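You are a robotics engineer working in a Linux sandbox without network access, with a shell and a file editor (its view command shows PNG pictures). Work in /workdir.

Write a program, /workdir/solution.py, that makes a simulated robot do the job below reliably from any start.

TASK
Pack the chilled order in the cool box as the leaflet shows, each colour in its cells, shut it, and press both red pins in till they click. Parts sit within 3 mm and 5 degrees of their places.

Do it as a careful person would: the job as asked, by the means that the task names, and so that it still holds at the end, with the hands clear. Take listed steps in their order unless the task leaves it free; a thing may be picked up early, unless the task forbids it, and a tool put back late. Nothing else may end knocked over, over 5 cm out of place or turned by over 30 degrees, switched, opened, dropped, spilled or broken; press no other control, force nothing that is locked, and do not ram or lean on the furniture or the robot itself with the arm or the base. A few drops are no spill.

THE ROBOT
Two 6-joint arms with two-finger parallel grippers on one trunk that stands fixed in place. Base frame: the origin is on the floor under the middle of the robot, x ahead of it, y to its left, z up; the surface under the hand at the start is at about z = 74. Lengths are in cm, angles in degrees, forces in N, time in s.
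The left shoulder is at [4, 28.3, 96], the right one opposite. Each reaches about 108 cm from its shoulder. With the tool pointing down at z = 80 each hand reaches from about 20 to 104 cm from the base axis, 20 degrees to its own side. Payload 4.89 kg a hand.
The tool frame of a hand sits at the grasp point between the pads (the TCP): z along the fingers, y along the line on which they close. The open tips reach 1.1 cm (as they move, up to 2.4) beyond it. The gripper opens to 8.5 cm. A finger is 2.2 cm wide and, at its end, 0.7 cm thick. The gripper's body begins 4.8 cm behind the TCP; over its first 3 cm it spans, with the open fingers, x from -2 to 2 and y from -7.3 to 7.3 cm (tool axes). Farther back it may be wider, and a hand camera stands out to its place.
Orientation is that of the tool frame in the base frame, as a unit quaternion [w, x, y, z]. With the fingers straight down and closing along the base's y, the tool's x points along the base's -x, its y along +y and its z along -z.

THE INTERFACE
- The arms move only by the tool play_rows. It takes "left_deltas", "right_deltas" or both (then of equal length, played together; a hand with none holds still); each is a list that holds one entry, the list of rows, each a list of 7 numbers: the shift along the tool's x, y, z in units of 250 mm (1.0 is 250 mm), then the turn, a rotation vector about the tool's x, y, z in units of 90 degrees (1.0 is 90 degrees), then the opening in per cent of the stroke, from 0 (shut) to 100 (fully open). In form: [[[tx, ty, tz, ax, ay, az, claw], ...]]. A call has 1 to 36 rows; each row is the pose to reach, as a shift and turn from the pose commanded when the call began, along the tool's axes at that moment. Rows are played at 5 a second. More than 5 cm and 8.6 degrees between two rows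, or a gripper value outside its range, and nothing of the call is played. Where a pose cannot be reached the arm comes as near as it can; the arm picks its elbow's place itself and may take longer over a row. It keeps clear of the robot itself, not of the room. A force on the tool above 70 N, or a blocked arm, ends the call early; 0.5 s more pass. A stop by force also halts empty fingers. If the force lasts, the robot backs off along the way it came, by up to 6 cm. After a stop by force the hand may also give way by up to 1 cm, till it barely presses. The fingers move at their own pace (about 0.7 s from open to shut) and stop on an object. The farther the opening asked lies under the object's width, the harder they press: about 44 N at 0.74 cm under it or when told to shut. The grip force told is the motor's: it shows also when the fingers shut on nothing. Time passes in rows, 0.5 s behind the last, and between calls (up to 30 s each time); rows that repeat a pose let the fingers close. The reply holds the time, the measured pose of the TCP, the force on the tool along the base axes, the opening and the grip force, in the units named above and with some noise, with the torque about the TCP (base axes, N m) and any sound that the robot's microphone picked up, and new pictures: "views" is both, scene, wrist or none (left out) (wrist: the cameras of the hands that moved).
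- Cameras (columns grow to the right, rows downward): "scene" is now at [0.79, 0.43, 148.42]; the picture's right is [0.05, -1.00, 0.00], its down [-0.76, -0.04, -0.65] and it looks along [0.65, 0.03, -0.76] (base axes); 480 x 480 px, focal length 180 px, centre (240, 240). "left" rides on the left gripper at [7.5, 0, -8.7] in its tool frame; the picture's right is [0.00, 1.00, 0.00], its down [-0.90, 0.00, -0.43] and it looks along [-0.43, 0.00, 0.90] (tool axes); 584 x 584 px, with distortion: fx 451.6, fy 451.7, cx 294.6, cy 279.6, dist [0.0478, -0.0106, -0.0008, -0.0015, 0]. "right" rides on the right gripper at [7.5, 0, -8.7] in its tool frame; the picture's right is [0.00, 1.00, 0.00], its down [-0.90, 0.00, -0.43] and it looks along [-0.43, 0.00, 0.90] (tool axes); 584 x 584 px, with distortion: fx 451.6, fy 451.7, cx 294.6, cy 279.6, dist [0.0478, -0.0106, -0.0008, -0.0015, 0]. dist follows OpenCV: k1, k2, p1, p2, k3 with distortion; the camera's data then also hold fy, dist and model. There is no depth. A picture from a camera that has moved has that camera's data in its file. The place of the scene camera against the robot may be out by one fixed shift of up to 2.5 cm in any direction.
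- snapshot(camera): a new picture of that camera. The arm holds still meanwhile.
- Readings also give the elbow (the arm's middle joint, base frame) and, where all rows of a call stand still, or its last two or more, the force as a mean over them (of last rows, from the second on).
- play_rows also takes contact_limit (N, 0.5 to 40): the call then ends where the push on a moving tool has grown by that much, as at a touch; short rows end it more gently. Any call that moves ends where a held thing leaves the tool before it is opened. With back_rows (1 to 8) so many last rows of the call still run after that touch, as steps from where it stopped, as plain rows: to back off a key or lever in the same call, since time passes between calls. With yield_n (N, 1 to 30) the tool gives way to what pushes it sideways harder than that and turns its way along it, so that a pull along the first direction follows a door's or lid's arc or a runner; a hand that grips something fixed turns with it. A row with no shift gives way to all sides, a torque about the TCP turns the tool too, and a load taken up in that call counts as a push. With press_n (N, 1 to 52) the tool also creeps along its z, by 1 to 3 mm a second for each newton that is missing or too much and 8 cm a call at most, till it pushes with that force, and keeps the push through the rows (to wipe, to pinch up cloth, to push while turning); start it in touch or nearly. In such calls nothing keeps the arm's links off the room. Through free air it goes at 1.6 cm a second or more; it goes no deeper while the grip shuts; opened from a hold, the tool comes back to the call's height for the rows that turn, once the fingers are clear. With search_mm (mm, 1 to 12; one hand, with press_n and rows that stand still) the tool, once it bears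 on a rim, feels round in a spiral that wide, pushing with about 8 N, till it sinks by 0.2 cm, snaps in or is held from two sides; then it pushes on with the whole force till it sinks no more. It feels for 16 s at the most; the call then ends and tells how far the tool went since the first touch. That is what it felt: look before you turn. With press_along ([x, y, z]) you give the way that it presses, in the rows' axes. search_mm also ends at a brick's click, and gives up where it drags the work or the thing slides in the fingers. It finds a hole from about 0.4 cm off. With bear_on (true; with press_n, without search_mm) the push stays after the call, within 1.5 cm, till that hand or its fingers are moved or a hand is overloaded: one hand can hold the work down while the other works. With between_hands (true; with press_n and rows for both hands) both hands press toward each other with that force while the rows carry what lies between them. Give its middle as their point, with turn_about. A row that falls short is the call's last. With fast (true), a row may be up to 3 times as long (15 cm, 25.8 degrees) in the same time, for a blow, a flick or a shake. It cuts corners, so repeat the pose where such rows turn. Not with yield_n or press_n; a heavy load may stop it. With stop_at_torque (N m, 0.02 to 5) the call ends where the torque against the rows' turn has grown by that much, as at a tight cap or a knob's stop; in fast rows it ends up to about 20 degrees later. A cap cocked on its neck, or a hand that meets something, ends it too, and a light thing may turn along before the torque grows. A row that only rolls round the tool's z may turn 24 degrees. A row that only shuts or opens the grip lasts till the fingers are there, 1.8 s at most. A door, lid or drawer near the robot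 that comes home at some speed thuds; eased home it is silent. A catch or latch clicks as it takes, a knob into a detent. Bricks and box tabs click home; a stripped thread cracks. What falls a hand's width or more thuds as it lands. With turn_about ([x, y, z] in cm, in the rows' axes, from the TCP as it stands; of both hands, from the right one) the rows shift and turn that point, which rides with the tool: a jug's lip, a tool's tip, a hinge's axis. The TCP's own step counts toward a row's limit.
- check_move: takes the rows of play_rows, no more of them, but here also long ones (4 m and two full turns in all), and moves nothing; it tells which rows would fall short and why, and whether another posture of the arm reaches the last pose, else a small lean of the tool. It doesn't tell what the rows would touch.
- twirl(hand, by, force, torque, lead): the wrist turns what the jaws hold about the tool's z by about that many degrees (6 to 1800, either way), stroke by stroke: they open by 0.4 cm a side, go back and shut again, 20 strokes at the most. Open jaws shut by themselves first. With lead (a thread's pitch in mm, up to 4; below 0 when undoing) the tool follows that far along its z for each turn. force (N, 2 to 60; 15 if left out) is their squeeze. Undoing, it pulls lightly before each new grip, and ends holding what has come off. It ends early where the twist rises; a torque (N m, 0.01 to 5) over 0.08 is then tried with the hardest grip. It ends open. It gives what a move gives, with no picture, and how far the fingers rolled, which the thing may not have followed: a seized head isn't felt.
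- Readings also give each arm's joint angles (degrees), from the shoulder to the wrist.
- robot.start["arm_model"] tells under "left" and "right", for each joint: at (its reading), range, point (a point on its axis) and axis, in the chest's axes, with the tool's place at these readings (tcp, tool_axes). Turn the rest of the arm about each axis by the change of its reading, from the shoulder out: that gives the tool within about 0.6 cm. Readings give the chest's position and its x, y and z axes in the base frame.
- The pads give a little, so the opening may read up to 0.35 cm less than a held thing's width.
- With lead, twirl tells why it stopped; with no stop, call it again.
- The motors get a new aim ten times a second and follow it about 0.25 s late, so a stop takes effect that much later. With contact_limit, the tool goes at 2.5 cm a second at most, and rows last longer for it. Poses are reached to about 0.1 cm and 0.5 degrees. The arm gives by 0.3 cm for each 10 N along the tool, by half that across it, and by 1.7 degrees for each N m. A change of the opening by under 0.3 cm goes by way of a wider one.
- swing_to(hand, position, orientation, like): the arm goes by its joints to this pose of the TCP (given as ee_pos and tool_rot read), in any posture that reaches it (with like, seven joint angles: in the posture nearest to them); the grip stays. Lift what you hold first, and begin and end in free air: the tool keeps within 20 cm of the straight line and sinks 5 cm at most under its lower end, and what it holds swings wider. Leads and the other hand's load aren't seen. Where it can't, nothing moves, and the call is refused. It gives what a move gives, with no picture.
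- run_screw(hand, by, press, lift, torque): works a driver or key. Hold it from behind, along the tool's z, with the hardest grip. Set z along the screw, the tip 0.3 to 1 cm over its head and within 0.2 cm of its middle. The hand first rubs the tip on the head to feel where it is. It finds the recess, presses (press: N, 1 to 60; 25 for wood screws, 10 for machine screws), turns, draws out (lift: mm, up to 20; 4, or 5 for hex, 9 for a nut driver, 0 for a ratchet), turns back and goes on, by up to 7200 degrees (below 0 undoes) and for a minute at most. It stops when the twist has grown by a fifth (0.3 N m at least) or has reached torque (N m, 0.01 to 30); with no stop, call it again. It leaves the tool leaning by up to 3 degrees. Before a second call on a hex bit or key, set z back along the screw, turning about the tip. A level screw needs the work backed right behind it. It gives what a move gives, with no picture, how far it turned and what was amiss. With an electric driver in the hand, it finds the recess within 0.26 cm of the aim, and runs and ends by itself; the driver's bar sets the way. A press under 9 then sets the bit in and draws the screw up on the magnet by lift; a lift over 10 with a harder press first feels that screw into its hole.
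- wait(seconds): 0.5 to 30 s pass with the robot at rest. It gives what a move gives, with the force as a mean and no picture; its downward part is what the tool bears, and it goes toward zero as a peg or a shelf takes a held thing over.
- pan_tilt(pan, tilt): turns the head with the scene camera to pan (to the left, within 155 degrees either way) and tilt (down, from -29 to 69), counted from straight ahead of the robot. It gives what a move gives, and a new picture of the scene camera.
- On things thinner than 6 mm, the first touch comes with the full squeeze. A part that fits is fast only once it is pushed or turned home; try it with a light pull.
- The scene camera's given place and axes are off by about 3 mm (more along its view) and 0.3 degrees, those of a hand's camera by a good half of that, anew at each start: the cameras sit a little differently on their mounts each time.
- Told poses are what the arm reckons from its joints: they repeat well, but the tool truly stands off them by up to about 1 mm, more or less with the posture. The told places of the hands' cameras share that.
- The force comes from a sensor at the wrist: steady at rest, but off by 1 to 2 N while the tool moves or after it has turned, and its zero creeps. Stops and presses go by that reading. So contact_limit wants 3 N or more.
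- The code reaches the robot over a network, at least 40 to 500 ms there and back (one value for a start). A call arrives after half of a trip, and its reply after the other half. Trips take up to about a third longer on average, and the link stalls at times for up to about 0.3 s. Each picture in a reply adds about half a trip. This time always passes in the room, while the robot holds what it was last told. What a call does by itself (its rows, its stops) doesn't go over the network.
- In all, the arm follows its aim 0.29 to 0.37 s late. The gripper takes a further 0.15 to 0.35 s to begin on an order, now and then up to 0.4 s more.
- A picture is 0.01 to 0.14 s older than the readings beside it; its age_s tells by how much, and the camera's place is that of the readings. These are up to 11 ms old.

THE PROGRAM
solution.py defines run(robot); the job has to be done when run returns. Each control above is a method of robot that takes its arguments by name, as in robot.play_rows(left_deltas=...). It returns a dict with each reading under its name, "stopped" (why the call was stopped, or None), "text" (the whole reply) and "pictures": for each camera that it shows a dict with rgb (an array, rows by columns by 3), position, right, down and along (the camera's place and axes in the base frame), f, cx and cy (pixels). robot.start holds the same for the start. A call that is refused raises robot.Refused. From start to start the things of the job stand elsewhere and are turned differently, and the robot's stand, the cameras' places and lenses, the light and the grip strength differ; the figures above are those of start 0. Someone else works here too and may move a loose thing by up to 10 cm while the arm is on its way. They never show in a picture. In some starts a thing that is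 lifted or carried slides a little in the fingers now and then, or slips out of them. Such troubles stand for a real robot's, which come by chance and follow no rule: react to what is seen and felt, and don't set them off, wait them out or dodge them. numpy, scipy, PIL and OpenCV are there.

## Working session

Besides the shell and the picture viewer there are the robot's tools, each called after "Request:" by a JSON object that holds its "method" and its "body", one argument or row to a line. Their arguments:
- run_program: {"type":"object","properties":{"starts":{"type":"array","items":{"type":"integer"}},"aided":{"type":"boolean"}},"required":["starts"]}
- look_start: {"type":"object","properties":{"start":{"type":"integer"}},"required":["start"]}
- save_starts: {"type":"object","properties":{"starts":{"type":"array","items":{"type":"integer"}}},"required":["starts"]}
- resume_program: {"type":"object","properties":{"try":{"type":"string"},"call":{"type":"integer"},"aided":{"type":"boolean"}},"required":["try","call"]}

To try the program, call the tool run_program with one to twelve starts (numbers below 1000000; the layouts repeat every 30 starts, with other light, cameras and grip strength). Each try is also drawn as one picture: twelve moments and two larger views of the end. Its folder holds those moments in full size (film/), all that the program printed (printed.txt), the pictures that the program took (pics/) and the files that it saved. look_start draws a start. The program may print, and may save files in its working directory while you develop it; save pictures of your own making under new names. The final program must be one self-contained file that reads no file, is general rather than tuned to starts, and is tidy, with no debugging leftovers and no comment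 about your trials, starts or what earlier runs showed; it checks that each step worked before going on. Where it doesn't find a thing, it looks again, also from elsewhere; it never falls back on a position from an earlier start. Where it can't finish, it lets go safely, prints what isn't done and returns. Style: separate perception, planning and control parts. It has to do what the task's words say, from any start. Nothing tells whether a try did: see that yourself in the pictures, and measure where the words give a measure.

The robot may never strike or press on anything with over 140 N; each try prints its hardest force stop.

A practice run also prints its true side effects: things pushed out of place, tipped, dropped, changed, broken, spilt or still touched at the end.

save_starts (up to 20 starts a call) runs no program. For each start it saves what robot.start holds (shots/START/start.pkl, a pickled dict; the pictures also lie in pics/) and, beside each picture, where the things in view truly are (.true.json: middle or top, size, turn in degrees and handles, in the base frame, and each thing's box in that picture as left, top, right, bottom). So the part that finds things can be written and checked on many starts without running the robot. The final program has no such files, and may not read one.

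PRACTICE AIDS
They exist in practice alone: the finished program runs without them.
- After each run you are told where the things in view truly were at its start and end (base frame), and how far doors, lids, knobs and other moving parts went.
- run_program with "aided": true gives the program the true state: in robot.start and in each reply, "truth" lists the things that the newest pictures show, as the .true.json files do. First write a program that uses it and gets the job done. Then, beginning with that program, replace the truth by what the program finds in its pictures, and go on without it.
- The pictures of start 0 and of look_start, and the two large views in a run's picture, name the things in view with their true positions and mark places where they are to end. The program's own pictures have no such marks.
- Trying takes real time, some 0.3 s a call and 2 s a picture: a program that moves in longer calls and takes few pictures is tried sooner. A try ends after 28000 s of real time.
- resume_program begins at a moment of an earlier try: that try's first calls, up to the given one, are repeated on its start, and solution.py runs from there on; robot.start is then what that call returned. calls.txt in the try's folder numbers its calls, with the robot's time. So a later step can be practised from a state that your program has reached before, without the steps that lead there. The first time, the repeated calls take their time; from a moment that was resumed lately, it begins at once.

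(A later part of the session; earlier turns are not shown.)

```bash
cd /workdir && cat src/30_perception.py
```

```text
# ======================================================================================
# Perception: pictures, edge fits, calibration and the search for parts
# ======================================================================================

# Typical log(red / green) and log(blue / green) of each tone under neutral light.
PALETTE = {"white": [(0.0, 0.0)], "mat": [(-0.3, 0.29)], "wood": [(0.2, -0.33)], "brown": [(0.33, -0.45)],
           "ice": [(-1.1, 0.5), (-0.58, 0.33)], "yellow": [(0.09, -0.72), (0.2, -1.1)],
           "orange": [(0.56, -1.25), (0.87, -1.2), (0.55, -0.8)], "red": [(1.45, -0.1), (1.1, -0.15)],
           "green": [(-0.95, -0.8), (-0.28, -1.1), (-0.33, -0.55)], "purple": [(0.95, 0.9), (1.05, 0.4), (0.6, 0.1)]}
TONES = [*PALETTE, "dark", "hole", "ground", "unseen"]
DARKNESS = 50.0
RESTING_SLACK, PROPPED_SLACK = (0.5, 0.5, 0.08, 0.3, 0.3, 10.0), (0.5, 0.5, 0.5, 10.0, 10.0, 10.0)
HALF_TURNS = [np.eye(4), turn("x", 180), turn("y", 180)]
SEARCH_ORDER = [LID, BROWN, YELLOW, ICE, CARROT, KALE, BEET, LOGGER, PIN]
LOOKS_LIKE = {"wood": ("wood", "brown"), "brown": ("wood", "brown"), "ice": ("ice", "mat"), "hole": ()}


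def tone_numbers(*tones):
    return [TONES.index(other) for tone in tones for other in LOOKS_LIKE.get(tone, (tone,))]


def is_tone(labels, *tones):
    return np.isin(np.arange(len(TONES)), tone_numbers(*tones))[labels]


def chroma(colours):
    logs = np.log(colours + 4.0)
    return logs[..., ::2] - logs[..., 1:2]


def told_pose(picture, tool=None):
    """The camera's pose. A hand's camera is placed by the tool's pose, so that it agrees with the fingers."""
    pose = shift(*picture["position"]) if tool is None else tool @ CAMERA_MOUNT
    axes = np.array([picture["right"], picture["down"], picture["along"]])
    pose[:3, :3] = Rotation.from_matrix(axes.T).as_matrix()
    return pose


class Camera:
    """What is learnt about one camera: its true seat against the told one, and its colour cast."""

    def __init__(self):
        self.correction = np.eye(4)
        self.cast = np.array([-0.09, 0.02])


class View:
    """One picture, freed of distortion. A hand's picture comes with its tool pose and finger opening."""

    def __init__(self, picture, camera, tool=None, opening=STROKE):
        self.camera, self.tool, self.opening = camera, tool, opening
        self.told = told_pose(picture, tool)
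        self.focal = np.array([picture["f"], picture.get("fy", picture["f"])])
        self.centre = np.array([picture["cx"], picture["cy"]])
        lens = np.array([[self.focal[0], 0, self.centre[0]], [0, self.focal[1], self.centre[1]], [0, 0, 1]])
        rgb = np.asarray(picture["rgb"], np.float32)
        self.size = rgb.shape[1::-1]
        maps = cv2.initUndistortRectifyMap(lens, np.array(picture.get("dist", np.zeros(5))), None, lens, self.size,
                                           cv2.CV_32FC1)
        self.image = cv2.remap(cv2.GaussianBlur(rgb, (0, 0), 0.8), *maps, cv2.INTER_LINEAR, borderValue=(-1e6,) * 3)
        self.clear = (self.image[..., 0] >= 0).astype(np.uint8)
        self.image = np.maximum(self.image, 0.0)
        if tool is not None:
            self.blank_hand()
        self.clear = cv2.erode(self.clear, np.ones((5, 5)), borderValue=0)

    @property
    def pose(self):
        return self.told @ self.camera.correction

    @property
    def eye(self):
        return self.pose[:3, 3]

    @cached_property
    def labels(self):
        """The number of each pixel's tone."""
        tint = chroma(self.image) - self.camera.cast.astype(np.float32)
        labels, nearest = np.zeros(self.clear.shape, np.uint8), np.full(self.clear.shape, np.inf, np.float32)
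        for number, samples in enumerate(PALETTE.values()):
            for red, blue in samples:
                apart = (tint[..., 0] - red) ** 2 + (tint[..., 1] - blue) ** 2
                labels[apart < nearest] = number
                nearest = np.minimum(nearest, apart)
        labels[(np.linalg.norm(tint, axis=-1) < 0.3) & (self.image[..., 1] < DARKNESS)] = TONES.index("dark")
        labels[self.clear == 0] = TONES.index("unseen")
        return labels

    def project(self, points, pose=None):
        """The pixels at which points (... x 3) are seen, from the camera's pose or from another one."""
        pose = self.pose if pose is None else pose
        local = (points - pose[:3, 3]) @ pose[:3, :3]
        return local[..., :2] / np.maximum(local[..., 2:], 0.05) * self.focal + self.centre

    def spot(self, pixel, heights):
        """The points at the given heights that are seen at a pixel."""
        sight = self.pose[:3, :3] @ (*((pixel - self.centre) / self.focal), 1.0)
        return self.eye + np.multiply.outer((heights - self.eye[2]) / sight[2], sight)

    def lookup(self, plane, pixels):
        """The values of a picture plane at the pixels; those outside count as on its border."""
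        column, row = np.moveaxis(np.clip(np.rint(pixels), 0, np.subtract(self.size, 1)).astype(int), -1, 0)
        return plane[row, column]

    def outline(self, *clouds, margin=0):
        """Which pixels show the convex hull of one of the clouds of points."""
        plane = np.zeros(self.size[::-1], np.uint8)
        for points in clouds:
            ahead = points[(points - self.eye) @ self.pose[:3, 2] > 0.5]
            if len(ahead) > 2:
                cv2.fillConvexPoly(plane, cv2.convexHull(np.rint(self.project(ahead)).astype(np.int32)), 1)
        return cv2.dilate(plane, np.ones((2 * margin + 1,) * 2)) > 0

    def blank_hand(self):
        half, tip = self.opening / 2, fingertip(self.opening)
        for s in (-1, 1):
            pad = product(both(1.15), (s * (half - 0.05), s * (half + 0.8)), (tip + 0.05, tip - 4.0))
            back = product(both(0.8), (s * half, s * (half + 1.4)), (tip - 0.8, tip - 4.0))
            links = [(x, s * y, z) for x in both(2.0) for y, z in (
                (half, tip - 4.2), (half + 0.8, tip - 3.6), (half + 3.6, tip - 4.3), (0.4, -6.2), (7.5, -8.0))]
            self.clear[self.outline(*[apply(self.tool, list(points)) for points in (pad, back, links)])] = 0


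def visible_edges(view, body, screens):
    """Points on those outlines and creases of the body that the view shows, with their directions and lengths."""
    rows = body.shape.edge_samples
    sight = unit(apply(inverse(body.pose), [view.eye]) - rows[:, :3])
    first, second = (np.sum(rows[:, k:k + 3] * sight, axis=1) > 0 for k in (6, 9))
    crease = np.sum(rows[:, 6:9] * rows[:, 9:12], axis=1) < 0.6
    rows = rows[(first != second) | (first & crease)]
    rows = rows[view.lookup(view.clear, view.project(apply(body.pose, rows[:, :3]))) > 0]
    for screen in (body, *screens):
        rows = rows[~screen.hides(apply(body.pose, rows[:, :3]), view.eye)]
    return rows[:, :3], rows[:, 3:6], rows[:, 12]


def match_edges(view, body, screens, reach):
    """Pairs points on the body's edges with edges in the picture up to reach pixels away.

    Returns the points (in the body's frame), the pixels found, their normals and weights, and the weight of
    all points that should have shown an edge."""
    points, directions, lengths = visible_edges(view, body, screens)
    if len(points) < 3:
        return np.zeros((0, 3)), np.zeros((0, 2)), np.zeros((0, 2)), np.zeros(0), 0.0
    pixels = view.project(apply(body.pose, points))
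    run = view.project(apply(body.pose, points + lengths[:, None] * directions)) - pixels
    weights = np.minimum(np.linalg.norm(run, axis=1) / 5, 1.0)
    along = unit(run)
    normals = along[:, ::-1] * (-1, 1)
    step, local = 0.5, min(reach, 3.5)
    offsets = np.arange(-np.ceil(reach + 3), np.ceil(reach + 3) + step / 2, step)
    lines = pixels[:, None] + offsets[:, None] * normals[:, None]
    profile = sum(cv2.remap(view.image, (lines + k * along[:, None]).astype(np.float32), None, cv2.INTER_LINEAR)
                  for k in (-1.5, 0.0, 1.5)) / 3
    strength = np.linalg.norm(np.gradient(profile, step, axis=1) / np.sqrt(profile + 20.0), axis=-1)
    strength *= view.lookup(view.clear, lines)
    expected = np.zeros(len(points))
    if reach > local:
        grid = np.arange(-np.ceil(reach), reach + 1)
        shifts = np.array([d for d in product(grid, grid) if np.hypot(*d) <= reach])
        slots = np.rint((normals @ shifts.T - offsets[0]) / step).astype(int)
        votes = weights @ np.take_along_axis(np.tanh(strength / 1.5), slots, axis=1)
        expected = normals @ shifts[np.argmax(votes * (1 - 0.1 * np.sum(shifts ** 2, axis=1) / reach ** 2))]
    before, middle, after = strength[:, :-2], strength[:, 1:-1], strength[:, 2:]
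    apart = (offsets[1:-1] - expected[:, None]) / local
    peaks = (middle >= before) & (middle > after) & (before * after > 0) & (middle > 0.3) & (np.abs(apart) <= 1)
    best = np.arange(len(points)), np.argmax(peaks * np.sqrt(middle) * np.exp(-apart ** 2), axis=1)
    bend = np.maximum(2 * middle[best] - before[best] - after[best], 1e-6)
    found = pixels + (offsets[1:-1][best[1]] + step * (after[best] - before[best]) / (2 * bend))[:, None] * normals
    good = peaks[best]
    return points[good], found[good], normals[good], weights[good], weights.sum()


def fit_edges(views, body, slack, screens=(), reach=0.6, pivot=None, camera_slack=np.zeros(6)):
    """Moves the body until its edges lie on those in the views, which may be up to reach cm off.

    slack tells how far it may shift (cm) and turn (degrees) along the axes of the pivot, and camera_slack
    the same for the views' camera, whose correction is then changed too.
    Returns the new pose and the share of its edges that the views confirm."""
    pivot = shift(*body.middle) if pivot is None else pivot
    scale = np.r_[slack, camera_slack] * np.tile(np.repeat([1.0, np.pi / 180], 3), 2)
    free = np.eye(12)[scale > 0] * scale
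    first_correction = views[0].camera.correction

    def unpack(x):
        steps = x @ free
        return pivot @ twist(steps[:6]) @ inverse(pivot) @ body.pose, twist(steps[6:])

    def misfit(x, matches):
        pose, change = unpack(x)
        return np.concatenate([np.sum((view.project(apply(pose, points), seat @ change) - found) * normals, axis=1)
                               for view, seat, (points, found, normals, _, _) in zip(views, seats, matches)])

    seats = [view.pose for view in views]
    screens = [[screen for screen in screens if screen.may_hide(body, view.eye)] for view in views]
    x = np.zeros(len(free))
    for narrowing in (1.0, 0.4, 0.0, 0.0):
        placed = Body(body.shape, unpack(x)[0])
        matches = [match_edges(view, placed, in_front,
                               max(2.5, narrowing * reach * view.focal[0] / np.linalg.norm(placed.middle - view.eye)))
                   for view, in_front in zip(views, screens)]
        weights = np.concatenate([match[3] for match in matches])
        first = misfit(x, matches)
        slopes = np.stack([(misfit(x + 1e-3 * e, matches) - first) / 1e-3 for e in np.eye(len(x))], axis=1)
        step = np.zeros(len(x))
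        for tolerance in (30.0, 4.0, 2.0, 1.0, 0.7, 0.7)[0 if narrowing else 2:]:
            trust = 0.3 * weights / (1 + ((first + slopes @ step) / tolerance) ** 2)
            step = -np.linalg.solve((slopes.T * trust) @ slopes + np.eye(len(x)), (slopes.T * trust) @ first + x)
        x += step
        if np.any(camera_slack):
            views[0].camera.correction = first_correction @ unpack(x)[1]
    confirmed = weights[np.abs(misfit(x, matches)) < 1.2].sum()
    return unpack(x)[0], confirmed / max(sum(match[4] for match in matches), 1.0)


def agreement(views, labels, shape, poses, tone):
    """How the shape, at each of the poses, agrees with the views' labels.

    Returns a score, the area that shows in the main tone and the area where bare ground shows instead;
    each view counts up to 1."""
    places, normals, tones = shape.patches
    worth = np.full((len(TONES), len(TONES)), -0.15)
    worth[:, TONES.index("ground")] = -1.0
    worth[:, TONES.index("unseen")] = 0.0
    for own in np.unique(tones):
        worth[TONES.index(own), tone_numbers(own)] = 1.0
    expected = np.array([TONES.index(own) for own in tones])
    points, normals = apply(poses, places - 0.1 * normals), normals @ np.swapaxes(poses[:, :3, :3], 1, 2)
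    totals = np.zeros((3, len(poses)))
    for view, plane in zip(views, labels):
        facing = np.maximum(np.einsum("hpk,hk->hp", normals, unit(view.eye - points[:, 0])), 0.0)
        value = worth[expected, view.lookup(plane, view.project(points))]
        totals += np.sum(facing * [value, (value == 1.0) & (tones == tone), value == -1.0], axis=-1) / (len(places) / 4)
    return totals


@dataclass(frozen=True)
class Sighting:
    """A supposed pose of a part, with the share of its edges that show and a score, which is 0 if it is not there."""
    pose: np.ndarray = None
    confirmed: float = 0.0
    score: float = 0.0


class Search:
    """Looks for parts in a set of views. What the known bodies account for is left out of them."""

    def __init__(self, scene, views, known):
        self.scene, self.views, self.known = scene, views, []
        self.labels = [view.labels.copy() for view in views]
        self.chance = np.random.default_rng(0)
        for body in known:
            self.account_for(body)
        for view, labels in zip(views, self.labels):
            table, board = (view.outline(scene.spread(xs, ys, z)) for xs, ys, z in (
                (TABLE_X, TABLE_Y, TABLE_Z), (BOARD_X, BOARD_Y, BOARD_Z)))
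            labels[(board | ~table) & is_tone(labels, "mat") | ~board & is_tone(labels, "wood")] = TONES.index("ground")

    def account_for(self, body):
        self.known.append(body)
        for tone in {piece.tone for piece in body.shape.pieces}:
            clouds = [apply(body.pose, piece.corners) for piece in body.shape.pieces if piece.tone == tone]
            for view, labels in zip(self.views, self.labels):
                cover = view.outline(*clouds, margin=2)
                labels[cover] = np.where(is_tone(labels[cover], tone, "dark"), TONES.index("unseen"), labels[cover])

    def showing(self, point):
        """The views in which a point lies well inside the picture, with their labels."""
        pairs = [(view, labels) for view, labels in zip(self.views, self.labels)
                 if np.all(np.abs(view.project(point) / view.size - 0.5) < 0.55)]
        return [view for view, _ in pairs], [labels for _, labels in pairs]

    def evidence(self, part):
        return agreement(*self.showing(part.middle), part.shape, part.pose[None], part.kind.tone)[:, 0]

    def judge(self, kind, rivals, slack):
        """Refines supposed poses by the edges and returns the best sighting among them."""
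        sightings = [Sighting()]
        for part in (Part(kind, pose) for pose in rivals):
            views, labels = self.showing(part.middle)
            if views:
                pose, confirmed = fit_edges(views, part, slack, self.known)
                score, shown, bare = agreement(views, labels, kind.shape, pose[None], kind.tone)[:, 0]
                if self.scene.on_table(part.middle) and shown > 0.2 and bare < 0.7 * shown and confirmed > 0.45:
                    sightings.append(Sighting(pose, confirmed, max(score, 0.01) * confirmed))
        return max(sightings, key=lambda sighting: sighting.score)

    def blobs(self, kind):
        """Yields views and pixels where the kind's tone shows on the table unaccounted for, thickest first."""
        tried = [np.uint8(~view.outline(self.scene.spread(TABLE_X, TABLE_Y, 78.0))) for view in self.views]
        for _ in range(12):
            best = 0.12 * np.median(kind.shape.high - kind.shape.low), None, None, 0
            for number, (view, labels, done) in enumerate(zip(self.views, self.labels, tried)):
                mask = cv2.morphologyEx((labels == TONES.index(kind.tone)).astype(np.uint8), cv2.MORPH_CLOSE, np.ones((3, 3)))
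                _, depth, _, pixel = cv2.minMaxLoc(cv2.distanceTransform(mask, cv2.DIST_L2, 3) * (done == 0))
                thickness = depth * (view.eye[2] - 78.0) / view.focal[0]
                if thickness > best[0]:
                    best = thickness, number, pixel, depth
            _, number, pixel, depth = best
            if number is None:
                return
            cv2.circle(tried[number], pixel, int(2 * depth), 1, -1)
            yield self.views[number], np.array(pixel, float)

    def resting_guesses(self, kind, view, pixel):
        """Poses on the table or the board in which the part would cover the pixel, in groups of like ones."""
        places, _, tones = kind.shape.patches
        anchors = 0.7 * places[tones == kind.tone][:14] + 0.3 * kind.shape.middle
        for rest, surface in product(kind.rests, (TABLE_Z, BOARD_Z)):
            level = kind.resting(rest, 0.0, 0.0, 0.0, surface)
            for headings in [[0.0]] if kind.is_round and abs(rest[2, 2]) == 1 else np.arange(0, 360, 15).reshape(-1, 3):
                poses = np.repeat(turn("z", np.array(headings)) @ level, len(anchors), axis=0)
                offsets = apply(poses[::len(anchors)], anchors).reshape(-1, 3)
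                poses[:, :3, 3] += view.spot(pixel, offsets[:, 2]) - offsets
                poses = poses[self.scene.may_bear(apply(poses, [kind.shape.middle])[:, 0], surface)]
                if len(poses):
                    yield poses

    def propped_guesses(self, kind, view, pixel, count=12000):
        """Poses of any tilt and height in which the part would cover the pixel, in groups."""
        spots = view.spot(pixel, np.arange(TABLE_Z, 90.0, 0.2))
        odds = 8.0 ** sum(other.lookup(is_tone(labels, kind.tone), other.project(spots))
                          for other, labels in zip(*self.showing(spots[20])))
        places, _, tones = kind.shape.patches
        poses = twist(np.pad(Rotation.random(count, self.chance).as_rotvec(), ((0, 0), (3, 0))))
        anchors = self.chance.choice(places[tones == kind.tone], (count, 1))
        poses[:, :3, 3] = self.chance.choice(spots, count, p=odds / odds.sum()) - apply(poses, anchors)[:, 0]
        return np.array_split(poses, 20)

    def climb(self, kind, poses, views, labels, slack):
        """The pose near the given ones that agrees best with the views, and its score."""
        stride = np.where(np.greater(slack, 0.4), np.repeat([kind.shape.radius / 7, np.radians(10)], 3), 0.0)
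        for spread in np.linspace(1.0, 0.0, np.count_nonzero(stride) ** 2 // 3 + 1):
            scores = agreement(views, labels, kind.shape, poses, kind.tone)[0]
            best = poses[np.argmax(scores)]
            steps = self.chance.normal(size=(60, 6)) * stride * spread * np.arange(60).clip(0, 1)[:, None]
            poses = about(Part(kind, best).middle, twist(steps)) @ best
        return best, scores.max()

    def peaks(self, kind, groups, point, slack):
        """The rival poses that come out best from groups of guesses about a point."""
        views, labels = self.showing(point)
        groups = sorted(groups, key=lambda poses: -agreement(views, labels, kind.shape, poses, kind.tone)[0].max())
        peaks = sorted((self.climb(kind, poses, views, labels, slack) for poses in groups[:6]), key=lambda peak: -peak[1])
        return [pose for pose, height in peaks if height > max(0.1, 0.75 * peaks[0][1])]

    def identify(self, kind, view, pixel):
        """The sighting that best explains a blob. A part is taken to rest on the level unless it clearly does not."""
        point = view.spot(pixel, 78.0)
        rivals = self.peaks(kind, self.resting_guesses(kind, view, pixel), point, RESTING_SLACK)
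        resting = self.judge(kind, rivals, RESTING_SLACK)
        if resting.confirmed > 0.85 or len(self.showing(point)[0]) < 2:
            return resting
        rivals = rivals[:2] + self.peaks(kind, self.propped_guesses(kind, view, pixel), point, PROPPED_SLACK)[:3]
        flips = about(kind.shape.middle, np.array(HALF_TURNS))
        propped = self.judge(kind, [pose @ flip for pose in rivals for flip in flips], PROPPED_SLACK)
        return propped if propped.confirmed > max(0.65, resting.confirmed + 0.08) else resting

    def sightings(self, kind, hints):
        """Yields what is seen at the hinted poses, if beyond doubt, and then at each blob of the kind's tone."""
        for pose in hints:
            sighting = self.judge(kind, [pose], RESTING_SLACK)
            if sighting.confirmed > 0.75:
                yield sighting
        for view, pixel in self.blobs(kind):
            yield self.identify(kind, view, pixel)

    def find(self, kind, count, hints=()):
        """Up to so many more parts of the kind; hints are poses worth trying first."""
        found = []
        for sighting in self.sightings(kind, hints):
            if sighting.score > 0:
                found.append(Part(kind, sighting.pose))
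                self.account_for(found[-1])
                if len(found) == count:
                    break
        return found


def locate_station(view):
    """The station's rough pose, from the colours of board, table, box and leaflet, and the share that fits."""
    level = Scene(np.eye(4))
    ground = level.spread(TABLE_X, TABLE_Y, TABLE_Z, 40)
    ground[:, 2] = [level.surface(point) for point in ground]
    marks = {"wood": ground[ground[:, 2] == TABLE_Z], "mat": ground[ground[:, 2] == BOARD_Z],
             "white": np.vstack([places[normals[:, 2] > 0.3].repeat(3, axis=0)
                                 for places, normals, _ in (BOX.patches, LEAFLET_STAND.patches)])}
    pose, share = shift(75.0), 0.0
    for span, step in ((30.0, 2.0), (3.0, 0.5)):
        offsets = np.arange(-span, span + step / 2, step)
        poses = np.array([pose @ shift(x, y) for x, y in product(offsets, offsets)])
        fitting = sum(view.lookup(is_tone(view.labels, tone), view.project(apply(poses, points))).sum(axis=1)
                      for tone, points in marks.items())
        pose, share = poses[np.argmax(fitting)], fitting.max() / sum(map(len, marks.values()))
    return pose, share


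def locate_box(view, station):
    """The station's pose from one close view of the box, given a rough one, and the share of edges that fit."""
    pose, confirmed = max((fit_edges([view], Body(BOX, station @ shift(x, y)), (2.0, 2.0, 0.5, 0.0, 0.0, 1.0), reach=2.0)
                           for x, y in product((-2.0, 0.0, 2.0), repeat=2)), key=lambda result: result[1])
    return moved(pose, -pose[2, 3] * UP), confirmed


def calibrate(views, station):
    """Sets the correction and colour cast of a hand's camera from its views of the empty box.

    Returns the station's pose as that hand finds it, and the share of the box's edges that fit."""
    camera, results = views[0].camera, []
    for depth in (0.0, 0.3, -0.3):
        camera.correction, pose = shift(z=depth), station
        for reach in (1.2, 0.5):
            pose, confirmed = fit_edges(views, Body(BOX, pose), (1.0, 1.0, 0.03, 0.0, 0.0, 0.5), reach=reach,
                                        camera_slack=(0.15, 0.15, 0.2, 0.25, 0.25, 0.25))
        results.append((confirmed, pose, camera.correction))
    confirmed, pose, camera.correction = max(results, key=lambda result: result[0])
    rim = apply(pose, list(product(both(7.6), np.linspace(-10, 10, 20), [RIM_Z])))
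    colours = [view.lookup(view.image, pixels)[view.lookup(view.clear, pixels) > 0]
               for view in views for pixels in [view.project(rim)]]
    if confirmed > 0.7:
        camera.cast = np.median(chroma(np.vstack(colours)), axis=0)
    return pose, confirmed


def update_parts(scene, views):
    """Checks the loose parts against new views, forgets those that are gone and looks for all that are missing."""
    if not views:
        return
    search = Search(scene, views, scene.bodies(ON_TABLE) + [part for part in scene.parts if part.packed])
    doubtful = []
    for part in [part for part in scene.parts if not part.packed]:
        _, shown, bare = search.evidence(part)
        if bare > 0.15 + 0.4 * shown:
            doubtful.append((part, bare > 0.2 + shown))
            scene.parts.remove(part)
        else:
            search.account_for(part)
    for kind in SEARCH_ORDER:
        missing = scene.missing(kind)
        hints = [part.pose for part, _ in doubtful if part.kind is kind]
        hints += [scene.station @ pose for pose in SOCKETS.get(kind, ())]
        found = search.find(kind, missing, hints) if missing else []
        scene.parts += found
        unrefuted = [part for part, refuted in doubtful if part.kind is kind and not refuted]
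        scene.parts += unrefuted[:missing - len(found)]


def measure_part(scene, part, views):
    """The part's pose from close views, or None if they do not show it about where it is thought to be."""
    slack = (0.3, 0.3, 0.15, 5.0, 5.0, 5.0) if part.is_askew else (0.3, 0.3, 0.08, 0.5, 0.5, 5.0)
    pose, confirmed = fit_edges(views, part, slack, scene.screens(part))
    _, shown, bare = Search(scene, views, scene.screens(part)).evidence(Part(part.kind, pose))
    return pose if confirmed > 0.45 and bare < 0.1 + 0.4 * shown else None


def is_seated(scene, part, views):
    """Whether the views show a part sitting in its place."""
    pose, confirmed = fit_edges(views, part, (0.3, 0.3, 0.3, 3.0, 3.0, 3.0), scene.screens(part), 0.5)
    found = Part(part.kind, pose)
    return confirmed > 0.55 and np.linalg.norm(found.middle - part.middle) < 0.45 and found.tilt < 5.0


def note_seated(scene, views):
    """Counts those parts as packed that are due and that the views show in an empty place."""
    kind = scene.next_kind()
    for part in scene.loose(kind):
        for number, pose in scene.open_places(kind).items():
            seated = Part(kind, pose)
            if np.linalg.norm(seated.middle - part.middle) < 1.0 and is_seated(scene.without([part]), seated, views):
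                part.pose, part.place = pose, number


def measure_load(view, kind, grip, in_hand, turned):
    """The pose of a held part in the tool frame, or None if the view does not show it in the fingers.

    It may have slid down, and also sideways if the hand has turned it over by so many degrees."""
    pads = view.tool @ shift(z=fingertip(grip.width) - grip.depth)
    across = unit(np.cross(view.tool[:3, 1], UP))
    pads[:3, :3] = np.transpose([across, np.cross(UP, across), UP])
    slack = (0.08 + 0.3 * np.sin(np.radians(min(turned, 90.0))), 0.03, 0.3, 2.0 if kind is PIN else 0.3, 2.0 + turned / 30, 0.3)
    if kind in STRIPS:      # seen edge-on, a strip does not show how it lies within its own plane
        slack = (0.02, 0.03, 0.3, 0.3, 0.2, 0.3)
    slides = np.array([0.0, 0.4, 0.8, 1.2])
    fits = [fit_edges([view], Body(kind.shape, moved(view.tool @ in_hand, -slide * UP)), slack, reach=0.4, pivot=pads)
            for slide in slides]
    pose, confirmed = fits[np.argmax([confirmed for _, confirmed in fits] - slides / 10)]
    return inverse(view.tool) @ pose if confirmed > 0.4 else None


def measure_offered(views, part):
    """The pose of a part that one hand holds out to the other, from the views of both."""
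    pose, confirmed = fit_edges(views, part, (0.4, 0.4, 0.4, 4.0, 4.0, 4.0), reach=1.0)
    return pose if confirmed > 0.5 else part.pose


def measure_landmark(scene, view, landmark, held):
    """By how much the landmark stands off its supposed pose for the hand that has this view, as a motion."""
    screens = [body for body in scene.screens() if body.shape is not landmark.shape] + [held]
    pose, confirmed = fit_edges([view], landmark, (0.12, 0.12, 0.04, 0.0, 0.0, 0.25), screens, 0.3)
    return pose @ inverse(landmark.pose) if confirmed > 0.6 else np.eye(4)
```

```bash
cd /workdir && cat dev/hook.py dev/drop.py dev/resume.py dev/rec.py dev/env.sh build.py; ls dev; ls; ls runs 2>/dev/null | tail -30
```

```text
# ---- dev logging
import pickle as _pk, time as _t, traceback as _tb, sys as _sys
np.set_printoptions(precision=2,suppress=True,linewidth=200)
class _L:
    calls=0; t=0; f=None; recs=[]; packer=None; depth=0; states={}
def _log(*a):
    if _L.f is None: _L.f=open('log.txt','w')
    print('[%d %.0f]'%(_L.calls,_L.t),*a,file=_L.f,flush=True)
class _R:
    def __init__(s,r): s._r=r; s.start=r.start; s.Refused=r.Refused
    def __getattr__(s,n):
        f=getattr(s._r,n)
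        def g(**k):
            _L.calls+=1; r=f(**k); _L.t=r.get('t',_L.t) or _L.t
            for p in (r.get('pictures') or {}).values(): p['call']=_L.calls
            if r.get('truth') is not None and r.get('pictures'): _L.recs.append(dict(tag='truth',call=_L.calls,truth=r['truth']))
            extra=[l for l in r.get('text','').split('\n') if l and not l.startswith(('t:','left','right','chest','head','stopped'))]
            if extra and not getattr(_L,'keys',0): _L.keys=1; _log({a:b for a,b in r.items() if not a.startswith(('left','right','chest','head','text','pictures','truth'))})
            if n=='play_rows':
                side='left' if 'left_deltas' in k else 'right'; o={a:b for a,b in k.items() if 'deltas' not in a and a!='views'}
                if o or r['stopped'] or extra:
                    _log('   .',side[0],len(k[side+'_deltas'][0]),o,np.array(r[side+'_ee_pos']),'F',np.array(r[side+'_contact_force']),'M',np.array(r[side+'_ft_torque']),'w',r[side+'_grip_width'],r[side+'_grasp_force'],
                         (r['stopped'] or '').replace('the force on the tool changed by as much as was asked; the commanded pose now lies on the row\'s line, as far along as the tool got','TOUCH'),*extra)
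            return r
        return g
def _d(a,b):
    s=step_of(inverse(a)@b); return 'd(%.2f %.2f %.2f|%.1f %.1f %.1f)'%(*s[:3],*np.degrees(s[3:]))
def _state():
    p=_L.packer
    return dict(station=p.scene.station,parts=[(q.kind.name,q.pose,q.place) for q in p.scene.parts],
        arms={s:dict(correction=a.camera.correction,cast=a.camera.cast,opening=a.opening,
                     load=a.load and (a.load.kind.name,a.load.kind.grips.index(a.load.grip),a.load.in_hand)) for s,a in p.arms.items()})
_vi=View.__init__
def _vinit(s,picture,camera,tool=None,opening=STROKE):
    _vi(s,picture,camera,tool,opening); s.call=picture.get('call',0)
    if tool is not None:
        side=next(k for k,a in _L.packer.arms.items() if a.camera is camera)
        _L.recs.append(dict(tag='view',call=s.call,side=side,tool=tool,opening=opening,state=_state(),by=[f.name for f in _tb.extract_stack()[-7:-1]]))
View.__init__=_vinit
_fe=fit_edges
def fit_edges(views,body,*a,**k):
    pose,q=_fe(views,body,*a,**k); by=_sys._getframe(1).f_code.co_name
    if by.startswith(('measure','is_')) and by!='measure_load':
        P=k.get('pivot'); P=shift(*body.middle) if P is None else P
        _log('  ',by,'q%.2f'%q,_d(P,pose@inverse(body.pose)@P))
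    return pose,q
def _wrap(cls,name,fmt=None):
    f=getattr(cls,name)
    def g(s,*a,**k):
        if fmt: _log(name,fmt(s,*a,**k))
        try: return f(s,*a,**k)
        except Trouble as e:
            if not hasattr(e,'logged'): e.logged=1; _log('TROUBLE',name,e)
            raise
    setattr(cls,name,g)
def _mv(s,m):
    U=m.target@inverse(m.load.in_hand)
    return f"{m.part.kind.name} {m.side} at{s.scene.local([m.part.middle])[0]} tilt{m.part.tilt:.0f} grip{m.part.kind.grips.index(m.load.grip)} slant{angle_between(m.grasp[:3,2],-UP):.0f}/{angle_between(U[:3,2],-UP):.0f} -> {m.place} {s.scene.local([m.target[:3,3]])[0]}"
def _pick(s,m):
    _L.recs.append(dict(tag='pick',call=_L.calls,state=_state())); return _mv(s,m)
_wrap(Packer,'pick',_pick); _wrap(Packer,'place',lambda s,m:'w%.2f'%s.arms[m.side].width); _wrap(Packer,'recover',lambda s,m:s.scene.local([m])[0]); _wrap(Packer,'hand_over',lambda s,m:m.target[:3,3]); _wrap(Packer,'let_go',lambda s,m:''); _wrap(Planner,'next_move'); _wrap(Planner,'move_aside'); _wrap(Arm,'thread',lambda s,t:'to %s'%t[:3,3]); _wrap(Packer,'press',lambda s,k:k.pose[:3,3]); _wrap(Packer,'prepare')
_ml=measure_load
def measure_load(view,kind,grip,in_hand,turned):
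    r=_ml(view,kind,grip,in_hand,turned)
    if r is None: _log('   load NONE')
    else: A,B=view.tool@in_hand,view.tool@r; _log('   load foot',B[:3,3]-A[:3,3],'angle %.1f'%np.degrees(np.linalg.norm(step_of(inverse(A)@B)[3:])))
    return r
_wrap(Arm,'insert',lambda s,t,firmly:'to %s from %s'%(t[:3,3],s.tool[:3,3]))
_up=update_parts
def update_parts(scene,views,*a,**k):
    t=_t.process_time(); old=list(scene.parts); _up(scene,views,*a,**k)
    _log('update',len(views),'views %.1fs'%(_t.process_time()-t),'missing',[kd.name for kd,_ in LEAFLET if scene.missing(kd)],
         'gone',[(p.kind.name,scene.local([p.middle])[0]) for p in old if p not in scene.parts],'new',[(p.kind.name,scene.local([p.middle])[0],round(p.tilt)) for p in scene.parts if p not in old and old])
_pi=Packer.__init__
def _pinit(s,*a):
    _L.packer=s; _pi(s,*a)
Packer.__init__=_pinit
_run=run
def run(robot):
    try: _run(_R(robot))
    except Exception: _log(_tb.format_exc()); print(_tb.format_exc()[-600:])
    _log('END'); _pk.dump(_L.recs,open('recs.pkl','wb'))
# ---- dev only: let chosen parts fall, to practise the recovery
_pick0=Packer.pick; _rng=None; _plan=None
def _pick1(s,m):
    global _rng,_plan
    if _rng is None:
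        _rng=np.random.default_rng(int(abs(s.scene.station[0,3]*1000+s.scene.station[1,3]*77))); _plan={k:[int(_rng.integers(len(P)))] for k,P in LEAFLET}
        _plan[ICE].append((_plan[ICE][0]+2)%4); _plan[CARROT].append((_plan[CARROT][0]+2)%4)
    k=m.part.kind; n=sum(p.packed for p in s.scene.parts if p.kind is k)
    if n not in _plan[k]: return _pick0(s,m)
    arm=s.arms[m.side]; g=arm.glide
    def glide(*c,**kw):
        if arm.load is None: return g(*c,**kw)
        _plan[k].remove(n); W=np.vstack([straight(a,b,1.2) for a,b in zip((arm.tool,*c),c)]); h=_rng.uniform(4,11)
        W=W[:max(2,int(np.sum(W[:,2,3]<arm.tool[2,3]+h)))]; _log('DROP',k.name,'h%.1f'%(W[-1][2,3]-arm.tool[2,3]))
        w=arm.load.grip.width; arm.play(W[:-1]); arm.load=None; arm.opening=min(w+1.5,8.5); arm.play([W[-1]]*4); raise Trouble('it was let fall')
    arm.glide=glide
    try: _pick0(s,m)
    finally: del arm.glide
Packer.pick=_pick1
_pack0=Packer.pack; MOST_MOVES=120; MOST_SETBACKS=5
def _pack1(s):
    for i in range(4):
        try: return _pack0(s)
        except Trouble as e:
            k=s.scene.next_kind(); _log('GIVEUP',k.name,e); print('GIVEUP',k.name,e)
            for a in s.arms.values(): s.free_hand(a)
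            L=s.scene.loose(k); num=list(s.scene.open_places(k))[0]
            if not L: L=[Part(k,shift(0,0,-50))]; s.scene.parts+=L
            L[0].place=num
Packer.pack=_pack1
"""python3 dev/resume.py RUN CALL SCRIPT : solution.py = sol + hook + state at CALL + dev/SCRIPT.py (defines test(packer))."""
import sys,pickle,subprocess,numpy as np
run,call,script=sys.argv[1],int(sys.argv[2]),sys.argv[3]
subprocess.run(['python3','/workdir/build.py','hook'])
recs=pickle.load(open(f'/workdir/runs/{run}/recs.pkl','rb'))
r=[r for r in recs if 'state' in r and r['call']<=call][-1]; print('state from',r['tag'],r['call'])
def plain(x):
    if isinstance(x,np.ndarray): return x.tolist()
    if isinstance(x,dict): return {k:plain(v) for k,v in x.items()}
    if isinstance(x,(list,tuple)): return [plain(v) for v in x]
    return x.item() if isinstance(x,np.generic) else x
s=open('/workdir/solution.py').read()+f'''
_STATE={plain(r['state'])!r}
def _restore(robot):
    K={{k.name:k for k,_ in LEAFLET}}; p=Packer.__new__(Packer); _L.packer=p; p.robot=robot; p.arms={{s:Arm(robot,s) for s in SIDES}}
    p.scene=Scene(np.array(_STATE['station'])); p.planner=Planner(p.scene); p.headings=cycle((40,-40,90,-90,0)); p.pressed=[]
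    for n,pose,pl in _STATE['parts']:
        q=Part(K[n],np.array(pose)); q.place=pl; p.scene.parts.append(q)
    for s,a in _STATE['arms'].items():
        arm=p.arms[s]; arm.camera.correction=np.array(a['correction']); arm.camera.cast=np.array(a['cast']); arm.opening=a['opening']
        if a['load']: k=K[a['load'][0]]; arm.load=Load(k,k.grips[a['load'][1]],np.array(a['load'][2]))
    return p
def _run(robot): test(_restore(robot))
'''+open(f'/workdir/dev/{script}.py').read()
open('/workdir/solution.py','w').write(s)
from viz import *; import pickle,json,glob
from PIL import Image
K={k.name:k for k,_ in S.LEAFLET}
class Run:
    def __init__(s,name):
        s.dir=glob.glob(f'/workdir/runs/{name}')[0]; s.recs=pickle.load(open(s.dir+'/recs.pkl','rb'))
        s.views={r['call']:r for r in s.recs if r['tag']=='view'}
        files=sorted([f for f in glob.glob(s.dir+'/pics/*.png') if 'scene' not in f and '/000_' not in f],key=lambda f:int(f.split('/')[-1].split('_')[0]))
        P={f:np.array(json.load(open(f[:-3]+'json'))['position']) for f in files}; s.files={}; s.cams={}; k=0
        for c,r in s.views.items():
            want=(r['tool']@S.CAMERA_MOUNT)[:3,3]
            while np.linalg.norm(P[files[k]]-want)>.8: k+=1
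            s.files[c]=files[k][:-4]; k+=1
        s.truth={r['call']:r['truth'] for r in s.recs if r['tag']=='truth'}
    def scene(s,call):
        st=s.views[call]['state']; sc=S.Scene(st['station'])
        for n,p,pl in st['parts']:
            q=S.Part(K[n],p); q.place=pl; sc.parts.append(q)
        return sc
    def arm(s,call): r=s.views[call]; return r['state']['arms'][r['side']]
    def load(s,call):
        l=s.arm(call)['load']
        return l and S.Load(K[l[0]],K[l[0]].grips[l[1]],l[2])
    def camera(s,side):
        if '008_' in s.dir:
            if side not in s.cams:
                s.cams[side]=c=S.Camera(); S.calibrate([s.view(k,c) for k,r in s.views.items() if r['side']==side and 'calibrate' in r['by']],s.views[max(s.views)]['state']['station'])
            return s.cams[side]
        a=s.views[max(s.views)]['state']['arms'][side]; c=S.Camera(); c.correction=a['correction']; c.cast=a['cast']; return c
    def picture(s,call):
        b=s.files[call]; p=json.load(open(b+'.json')); p['rgb']=np.array(Image.open(b+'.png').convert('RGB')); return p
    def view(s,call,cam=None):
        r=s.views[call]; return S.View(s.picture(call),cam or s.camera(r['side']),r['tool'],r['opening'])
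def grid(ims,cols,name):
    h=max(i.shape[0] for i in ims); w=max(i.shape[1] for i in ims); rows=-(-len(ims)//cols); G=np.zeros((rows*h,cols*w,3),np.uint8)
    for k,i in enumerate(ims): G[k//cols*h:k//cols*h+i.shape[0],k%cols*w:k%cols*w+i.shape[1]]=i
    Image.fromarray(G).save(f'/tmp/{name}.png')
export OMP_NUM_THREADS=1 OPENBLAS_NUM_THREADS=1
import glob,sys
s=''.join(open(f).read() for f in sorted(glob.glob('/workdir/src/*.py')))
open('/workdir/dev/sol.py','w').write(s)
for extra in sys.argv[1:]: s+='\n\n'+open(f'/workdir/dev/{extra}.py').read()
open('/workdir/solution.py','w').write(s)
base.py
data.py
drop.py
env.sh
geo.py
hook.py
kin0.py
layout0.pkl
layout1.pkl
layout10.pkl
layout11.pkl
layout12.pkl
layout13.pkl
layout14.pkl
layout15.pkl
layout16.pkl
layout17.pkl
layout18.pkl
layout19.pkl
layout2.pkl
layout3.pkl
layout4.pkl
layout5.pkl
layout6.pkl
layout7.pkl
layout8.pkl
layout9.pkl
m_box.py
m_box2.py
m_it.py
m_lid.py
m_rail.py
m_rev.py
m_room.py
m_room2.py
meas.py
mock.py
mont.py
rec.py
resume.py
sol.py
sub.py
survey.py
t_cal.py
t_col.py
t_dbg.py
t_dbg2.py
t_dbg3.py
t_find.py
t_load.py
t_loc.py
t_mount.py
t_plan.py
t_seat.py
t_survey.py
t_why.py
t_x.py
viz.py
x_flat.py
x_strip.py
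build.py
dev
pics
runs
shots
solution.py
src
start0
tmp
007_start12
007_start13
007_start14
007_start15
007_start16
007_start17
007_start18
007_start19
008_start0
008_start1
008_start2
008_start4
009_start0
009_start1
009_start2
009_start5
010_start10
010_start11
010_start12
010_start3
010_start6
010_start7
010_start8
010_start9
011_start3
012_start7
013_start11
013_start13
013_start14
013_start3
```

```bash
cd /workdir && grep -n "yellow" runs/013_start3/log.txt | head -30; awk '/pick yellow/{c++} c>=1 && c<=3' runs/013_start3/log.txt | head -90 | cut -c1-220
```

```text
58:[97 362] pick yellow strip left at[-19.07  -7.91  77.64] tilt0 grip0 slant0/0 -> 0 [ 0.   2.1 76.8]
63:[102 375] TROUBLE pick the yellow strip slipped out of the fingers
65:[106 386] update 3 views 0.2s missing [] gone [] new [('yellow strip', array([-18.87,  -7.93,  77.72]), 0)]
66:[106 386] pick yellow strip left at[-18.87  -7.93  77.72] tilt0 grip0 slant0/0 -> 0 [ 0.   2.1 76.8]
77:[117 420] pick yellow strip left at[-14.06  -7.94  77.58] tilt0 grip0 slant0/0 -> 1 [-0.  -2.1 76.8]
81:[121 431] DROP yellow strip h6.4
84:[127 446] update 3 views 0.2s missing [] gone [] new [('yellow strip', array([-13.94,  -7.89,  77.76]), 0)]
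85:[127 446] pick yellow strip left at[-13.94  -7.89  77.76] tilt0 grip0 slant0/0 -> 1 [-0.  -2.1 76.8]
108:[150 529] TROUBLE place the yellow strip did not go down into its place
124:[166 575] pick yellow strip right at[-19.   -8.   77.7] tilt0 grip0 slant15/15 -> 1 [-0.  -2.1 76.8]
147:[190 679] TROUBLE place the yellow strip did not go down into its place
164:[201 714] update 3 views 0.7s missing ['yellow strip'] gone [] new []
173:[209 739] update 11 views 2.4s missing [] gone [] new [('yellow strip', array([-24.3 ,  -4.81,  78.33]), 90)]
174:[209 739] pick yellow strip left at[-24.3   -4.81  78.33] tilt90 grip0 slant61/45 -> None [-14.   -8.   75.2]
186:[217 774] update 3 views 2.2s missing [] gone [('yellow strip', array([-24.18,  -4.81,  78.3 ]))] new [('yellow strip', array([-33.07,   1.39,  76.44]), 0)]
187:[217 774] pick yellow strip left at[-33.07   1.39  76.44] tilt0 grip0 slant0/0 -> 1 [-0.  -2.1 76.8]
[97 362] pick yellow strip left at[-19.07  -7.91  77.64] tilt0 grip0 slant0/0 -> 0 [ 0.   2.1 76.8]
[98 365]    measure_part q0.96 d(0.12 -0.01 0.01|-0.1 -0.2 -0.1)
[99 368]    measure_part q0.94 d(0.01 -0.00 0.03|-0.1 0.1 -0.1)
[100 370]    . l 7 {'contact_limit': 5.0} [65.33  4.05 80.79] F [ 0.7 -0.3 -0.2] M [ 0.03  0.11 -0.03] w 1.58 0.1 
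[102 375]    . l 11 {} [65.28  4.01 87.26] F [ 0.1 -0.1  0. ] M [ 0.    0.01 -0.01] w 0.0 21.6 stopped in row 8 (left hand): the held thing left the tool; the commanded pose is now the measured one
[102 375] TROUBLE pick the yellow strip slipped out of the fingers
[102 375] recover [-18.96  -7.95  87.31]
[106 386] update 3 views 0.2s missing [] gone [] new [('yellow strip', array([-18.87,  -7.93,  77.72]), 0)]
[106 386] pick yellow strip left at[-18.87  -7.93  77.72] tilt0 grip0 slant0/0 -> 0 [ 0.   2.1 76.8]
[107 390]    measure_part q1.00 d(-0.01 -0.00 0.02|-0.0 0.1 0.1)
[108 392]    measure_part q1.00 d(-0.00 -0.00 0.01|0.0 0.0 -0.0)
[109 395]    . l 8 {'contact_limit': 5.0} [65.3   4.07 80.77] F [0.1 0.1 0. ] M [-0.01  0.01  0.01] w 1.58 0.1 
[111 401] place w0.29
[112 405]    load foot [ 0.   -0.02  0.02] angle 0.2
[112 405]    measure_landmark q0.92 d(0.10 -0.02 0.03|0.0 0.0 -0.4)
[113 407] insert to [84.36 14.06 82.35] from [84.31 14.04 88.81]
[114 414]    . l 31 {'contact_limit': 5.0} [84.37 14.07 82.38] F [-0.4 -0.4  0.8] M [ 0.03 -0.02  0.02] w 0.29 21.7 stopped in row 31 (left hand): TOUCH
[115 416]    . l 5 {'contact_limit': 11.0} [84.37 14.07 82.38] F [0.  0.1 1.1] M [-0.02  0.    0.01] w 0.29 21.6 stopped in row 5 (left hand): TOUCH
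[117 420]    is_seated q0.99 d(0.14 -0.02 0.11|-0.2 0.9 -0.3)
[117 420] pick yellow strip left at[-14.06  -7.94  77.58] tilt0 grip0 slant0/0 -> 1 [-0.  -2.1 76.8]
[118 424]    measure_part q0.99 d(0.16 -0.03 0.01|-0.1 -0.3 -0.2)
[119 427]    measure_part q0.94 d(-0.00 0.01 0.03|-0.1 -0.0 -0.0)
[120 429]    . l 7 {'contact_limit': 5.0} [70.36  3.99 80.69] F [0.3 0.1 0.1] M [-0.01  0.06  0.02] w 1.58 0.1 
[121 431] DROP yellow strip h6.4
[123 435] TROUBLE pick it was let fall
[123 435] recover [-13.91  -7.94  87.16]
[127 446] update 3 views 0.2s missing [] gone [] new [('yellow strip', array([-13.94,  -7.89,  77.76]), 0)]
```

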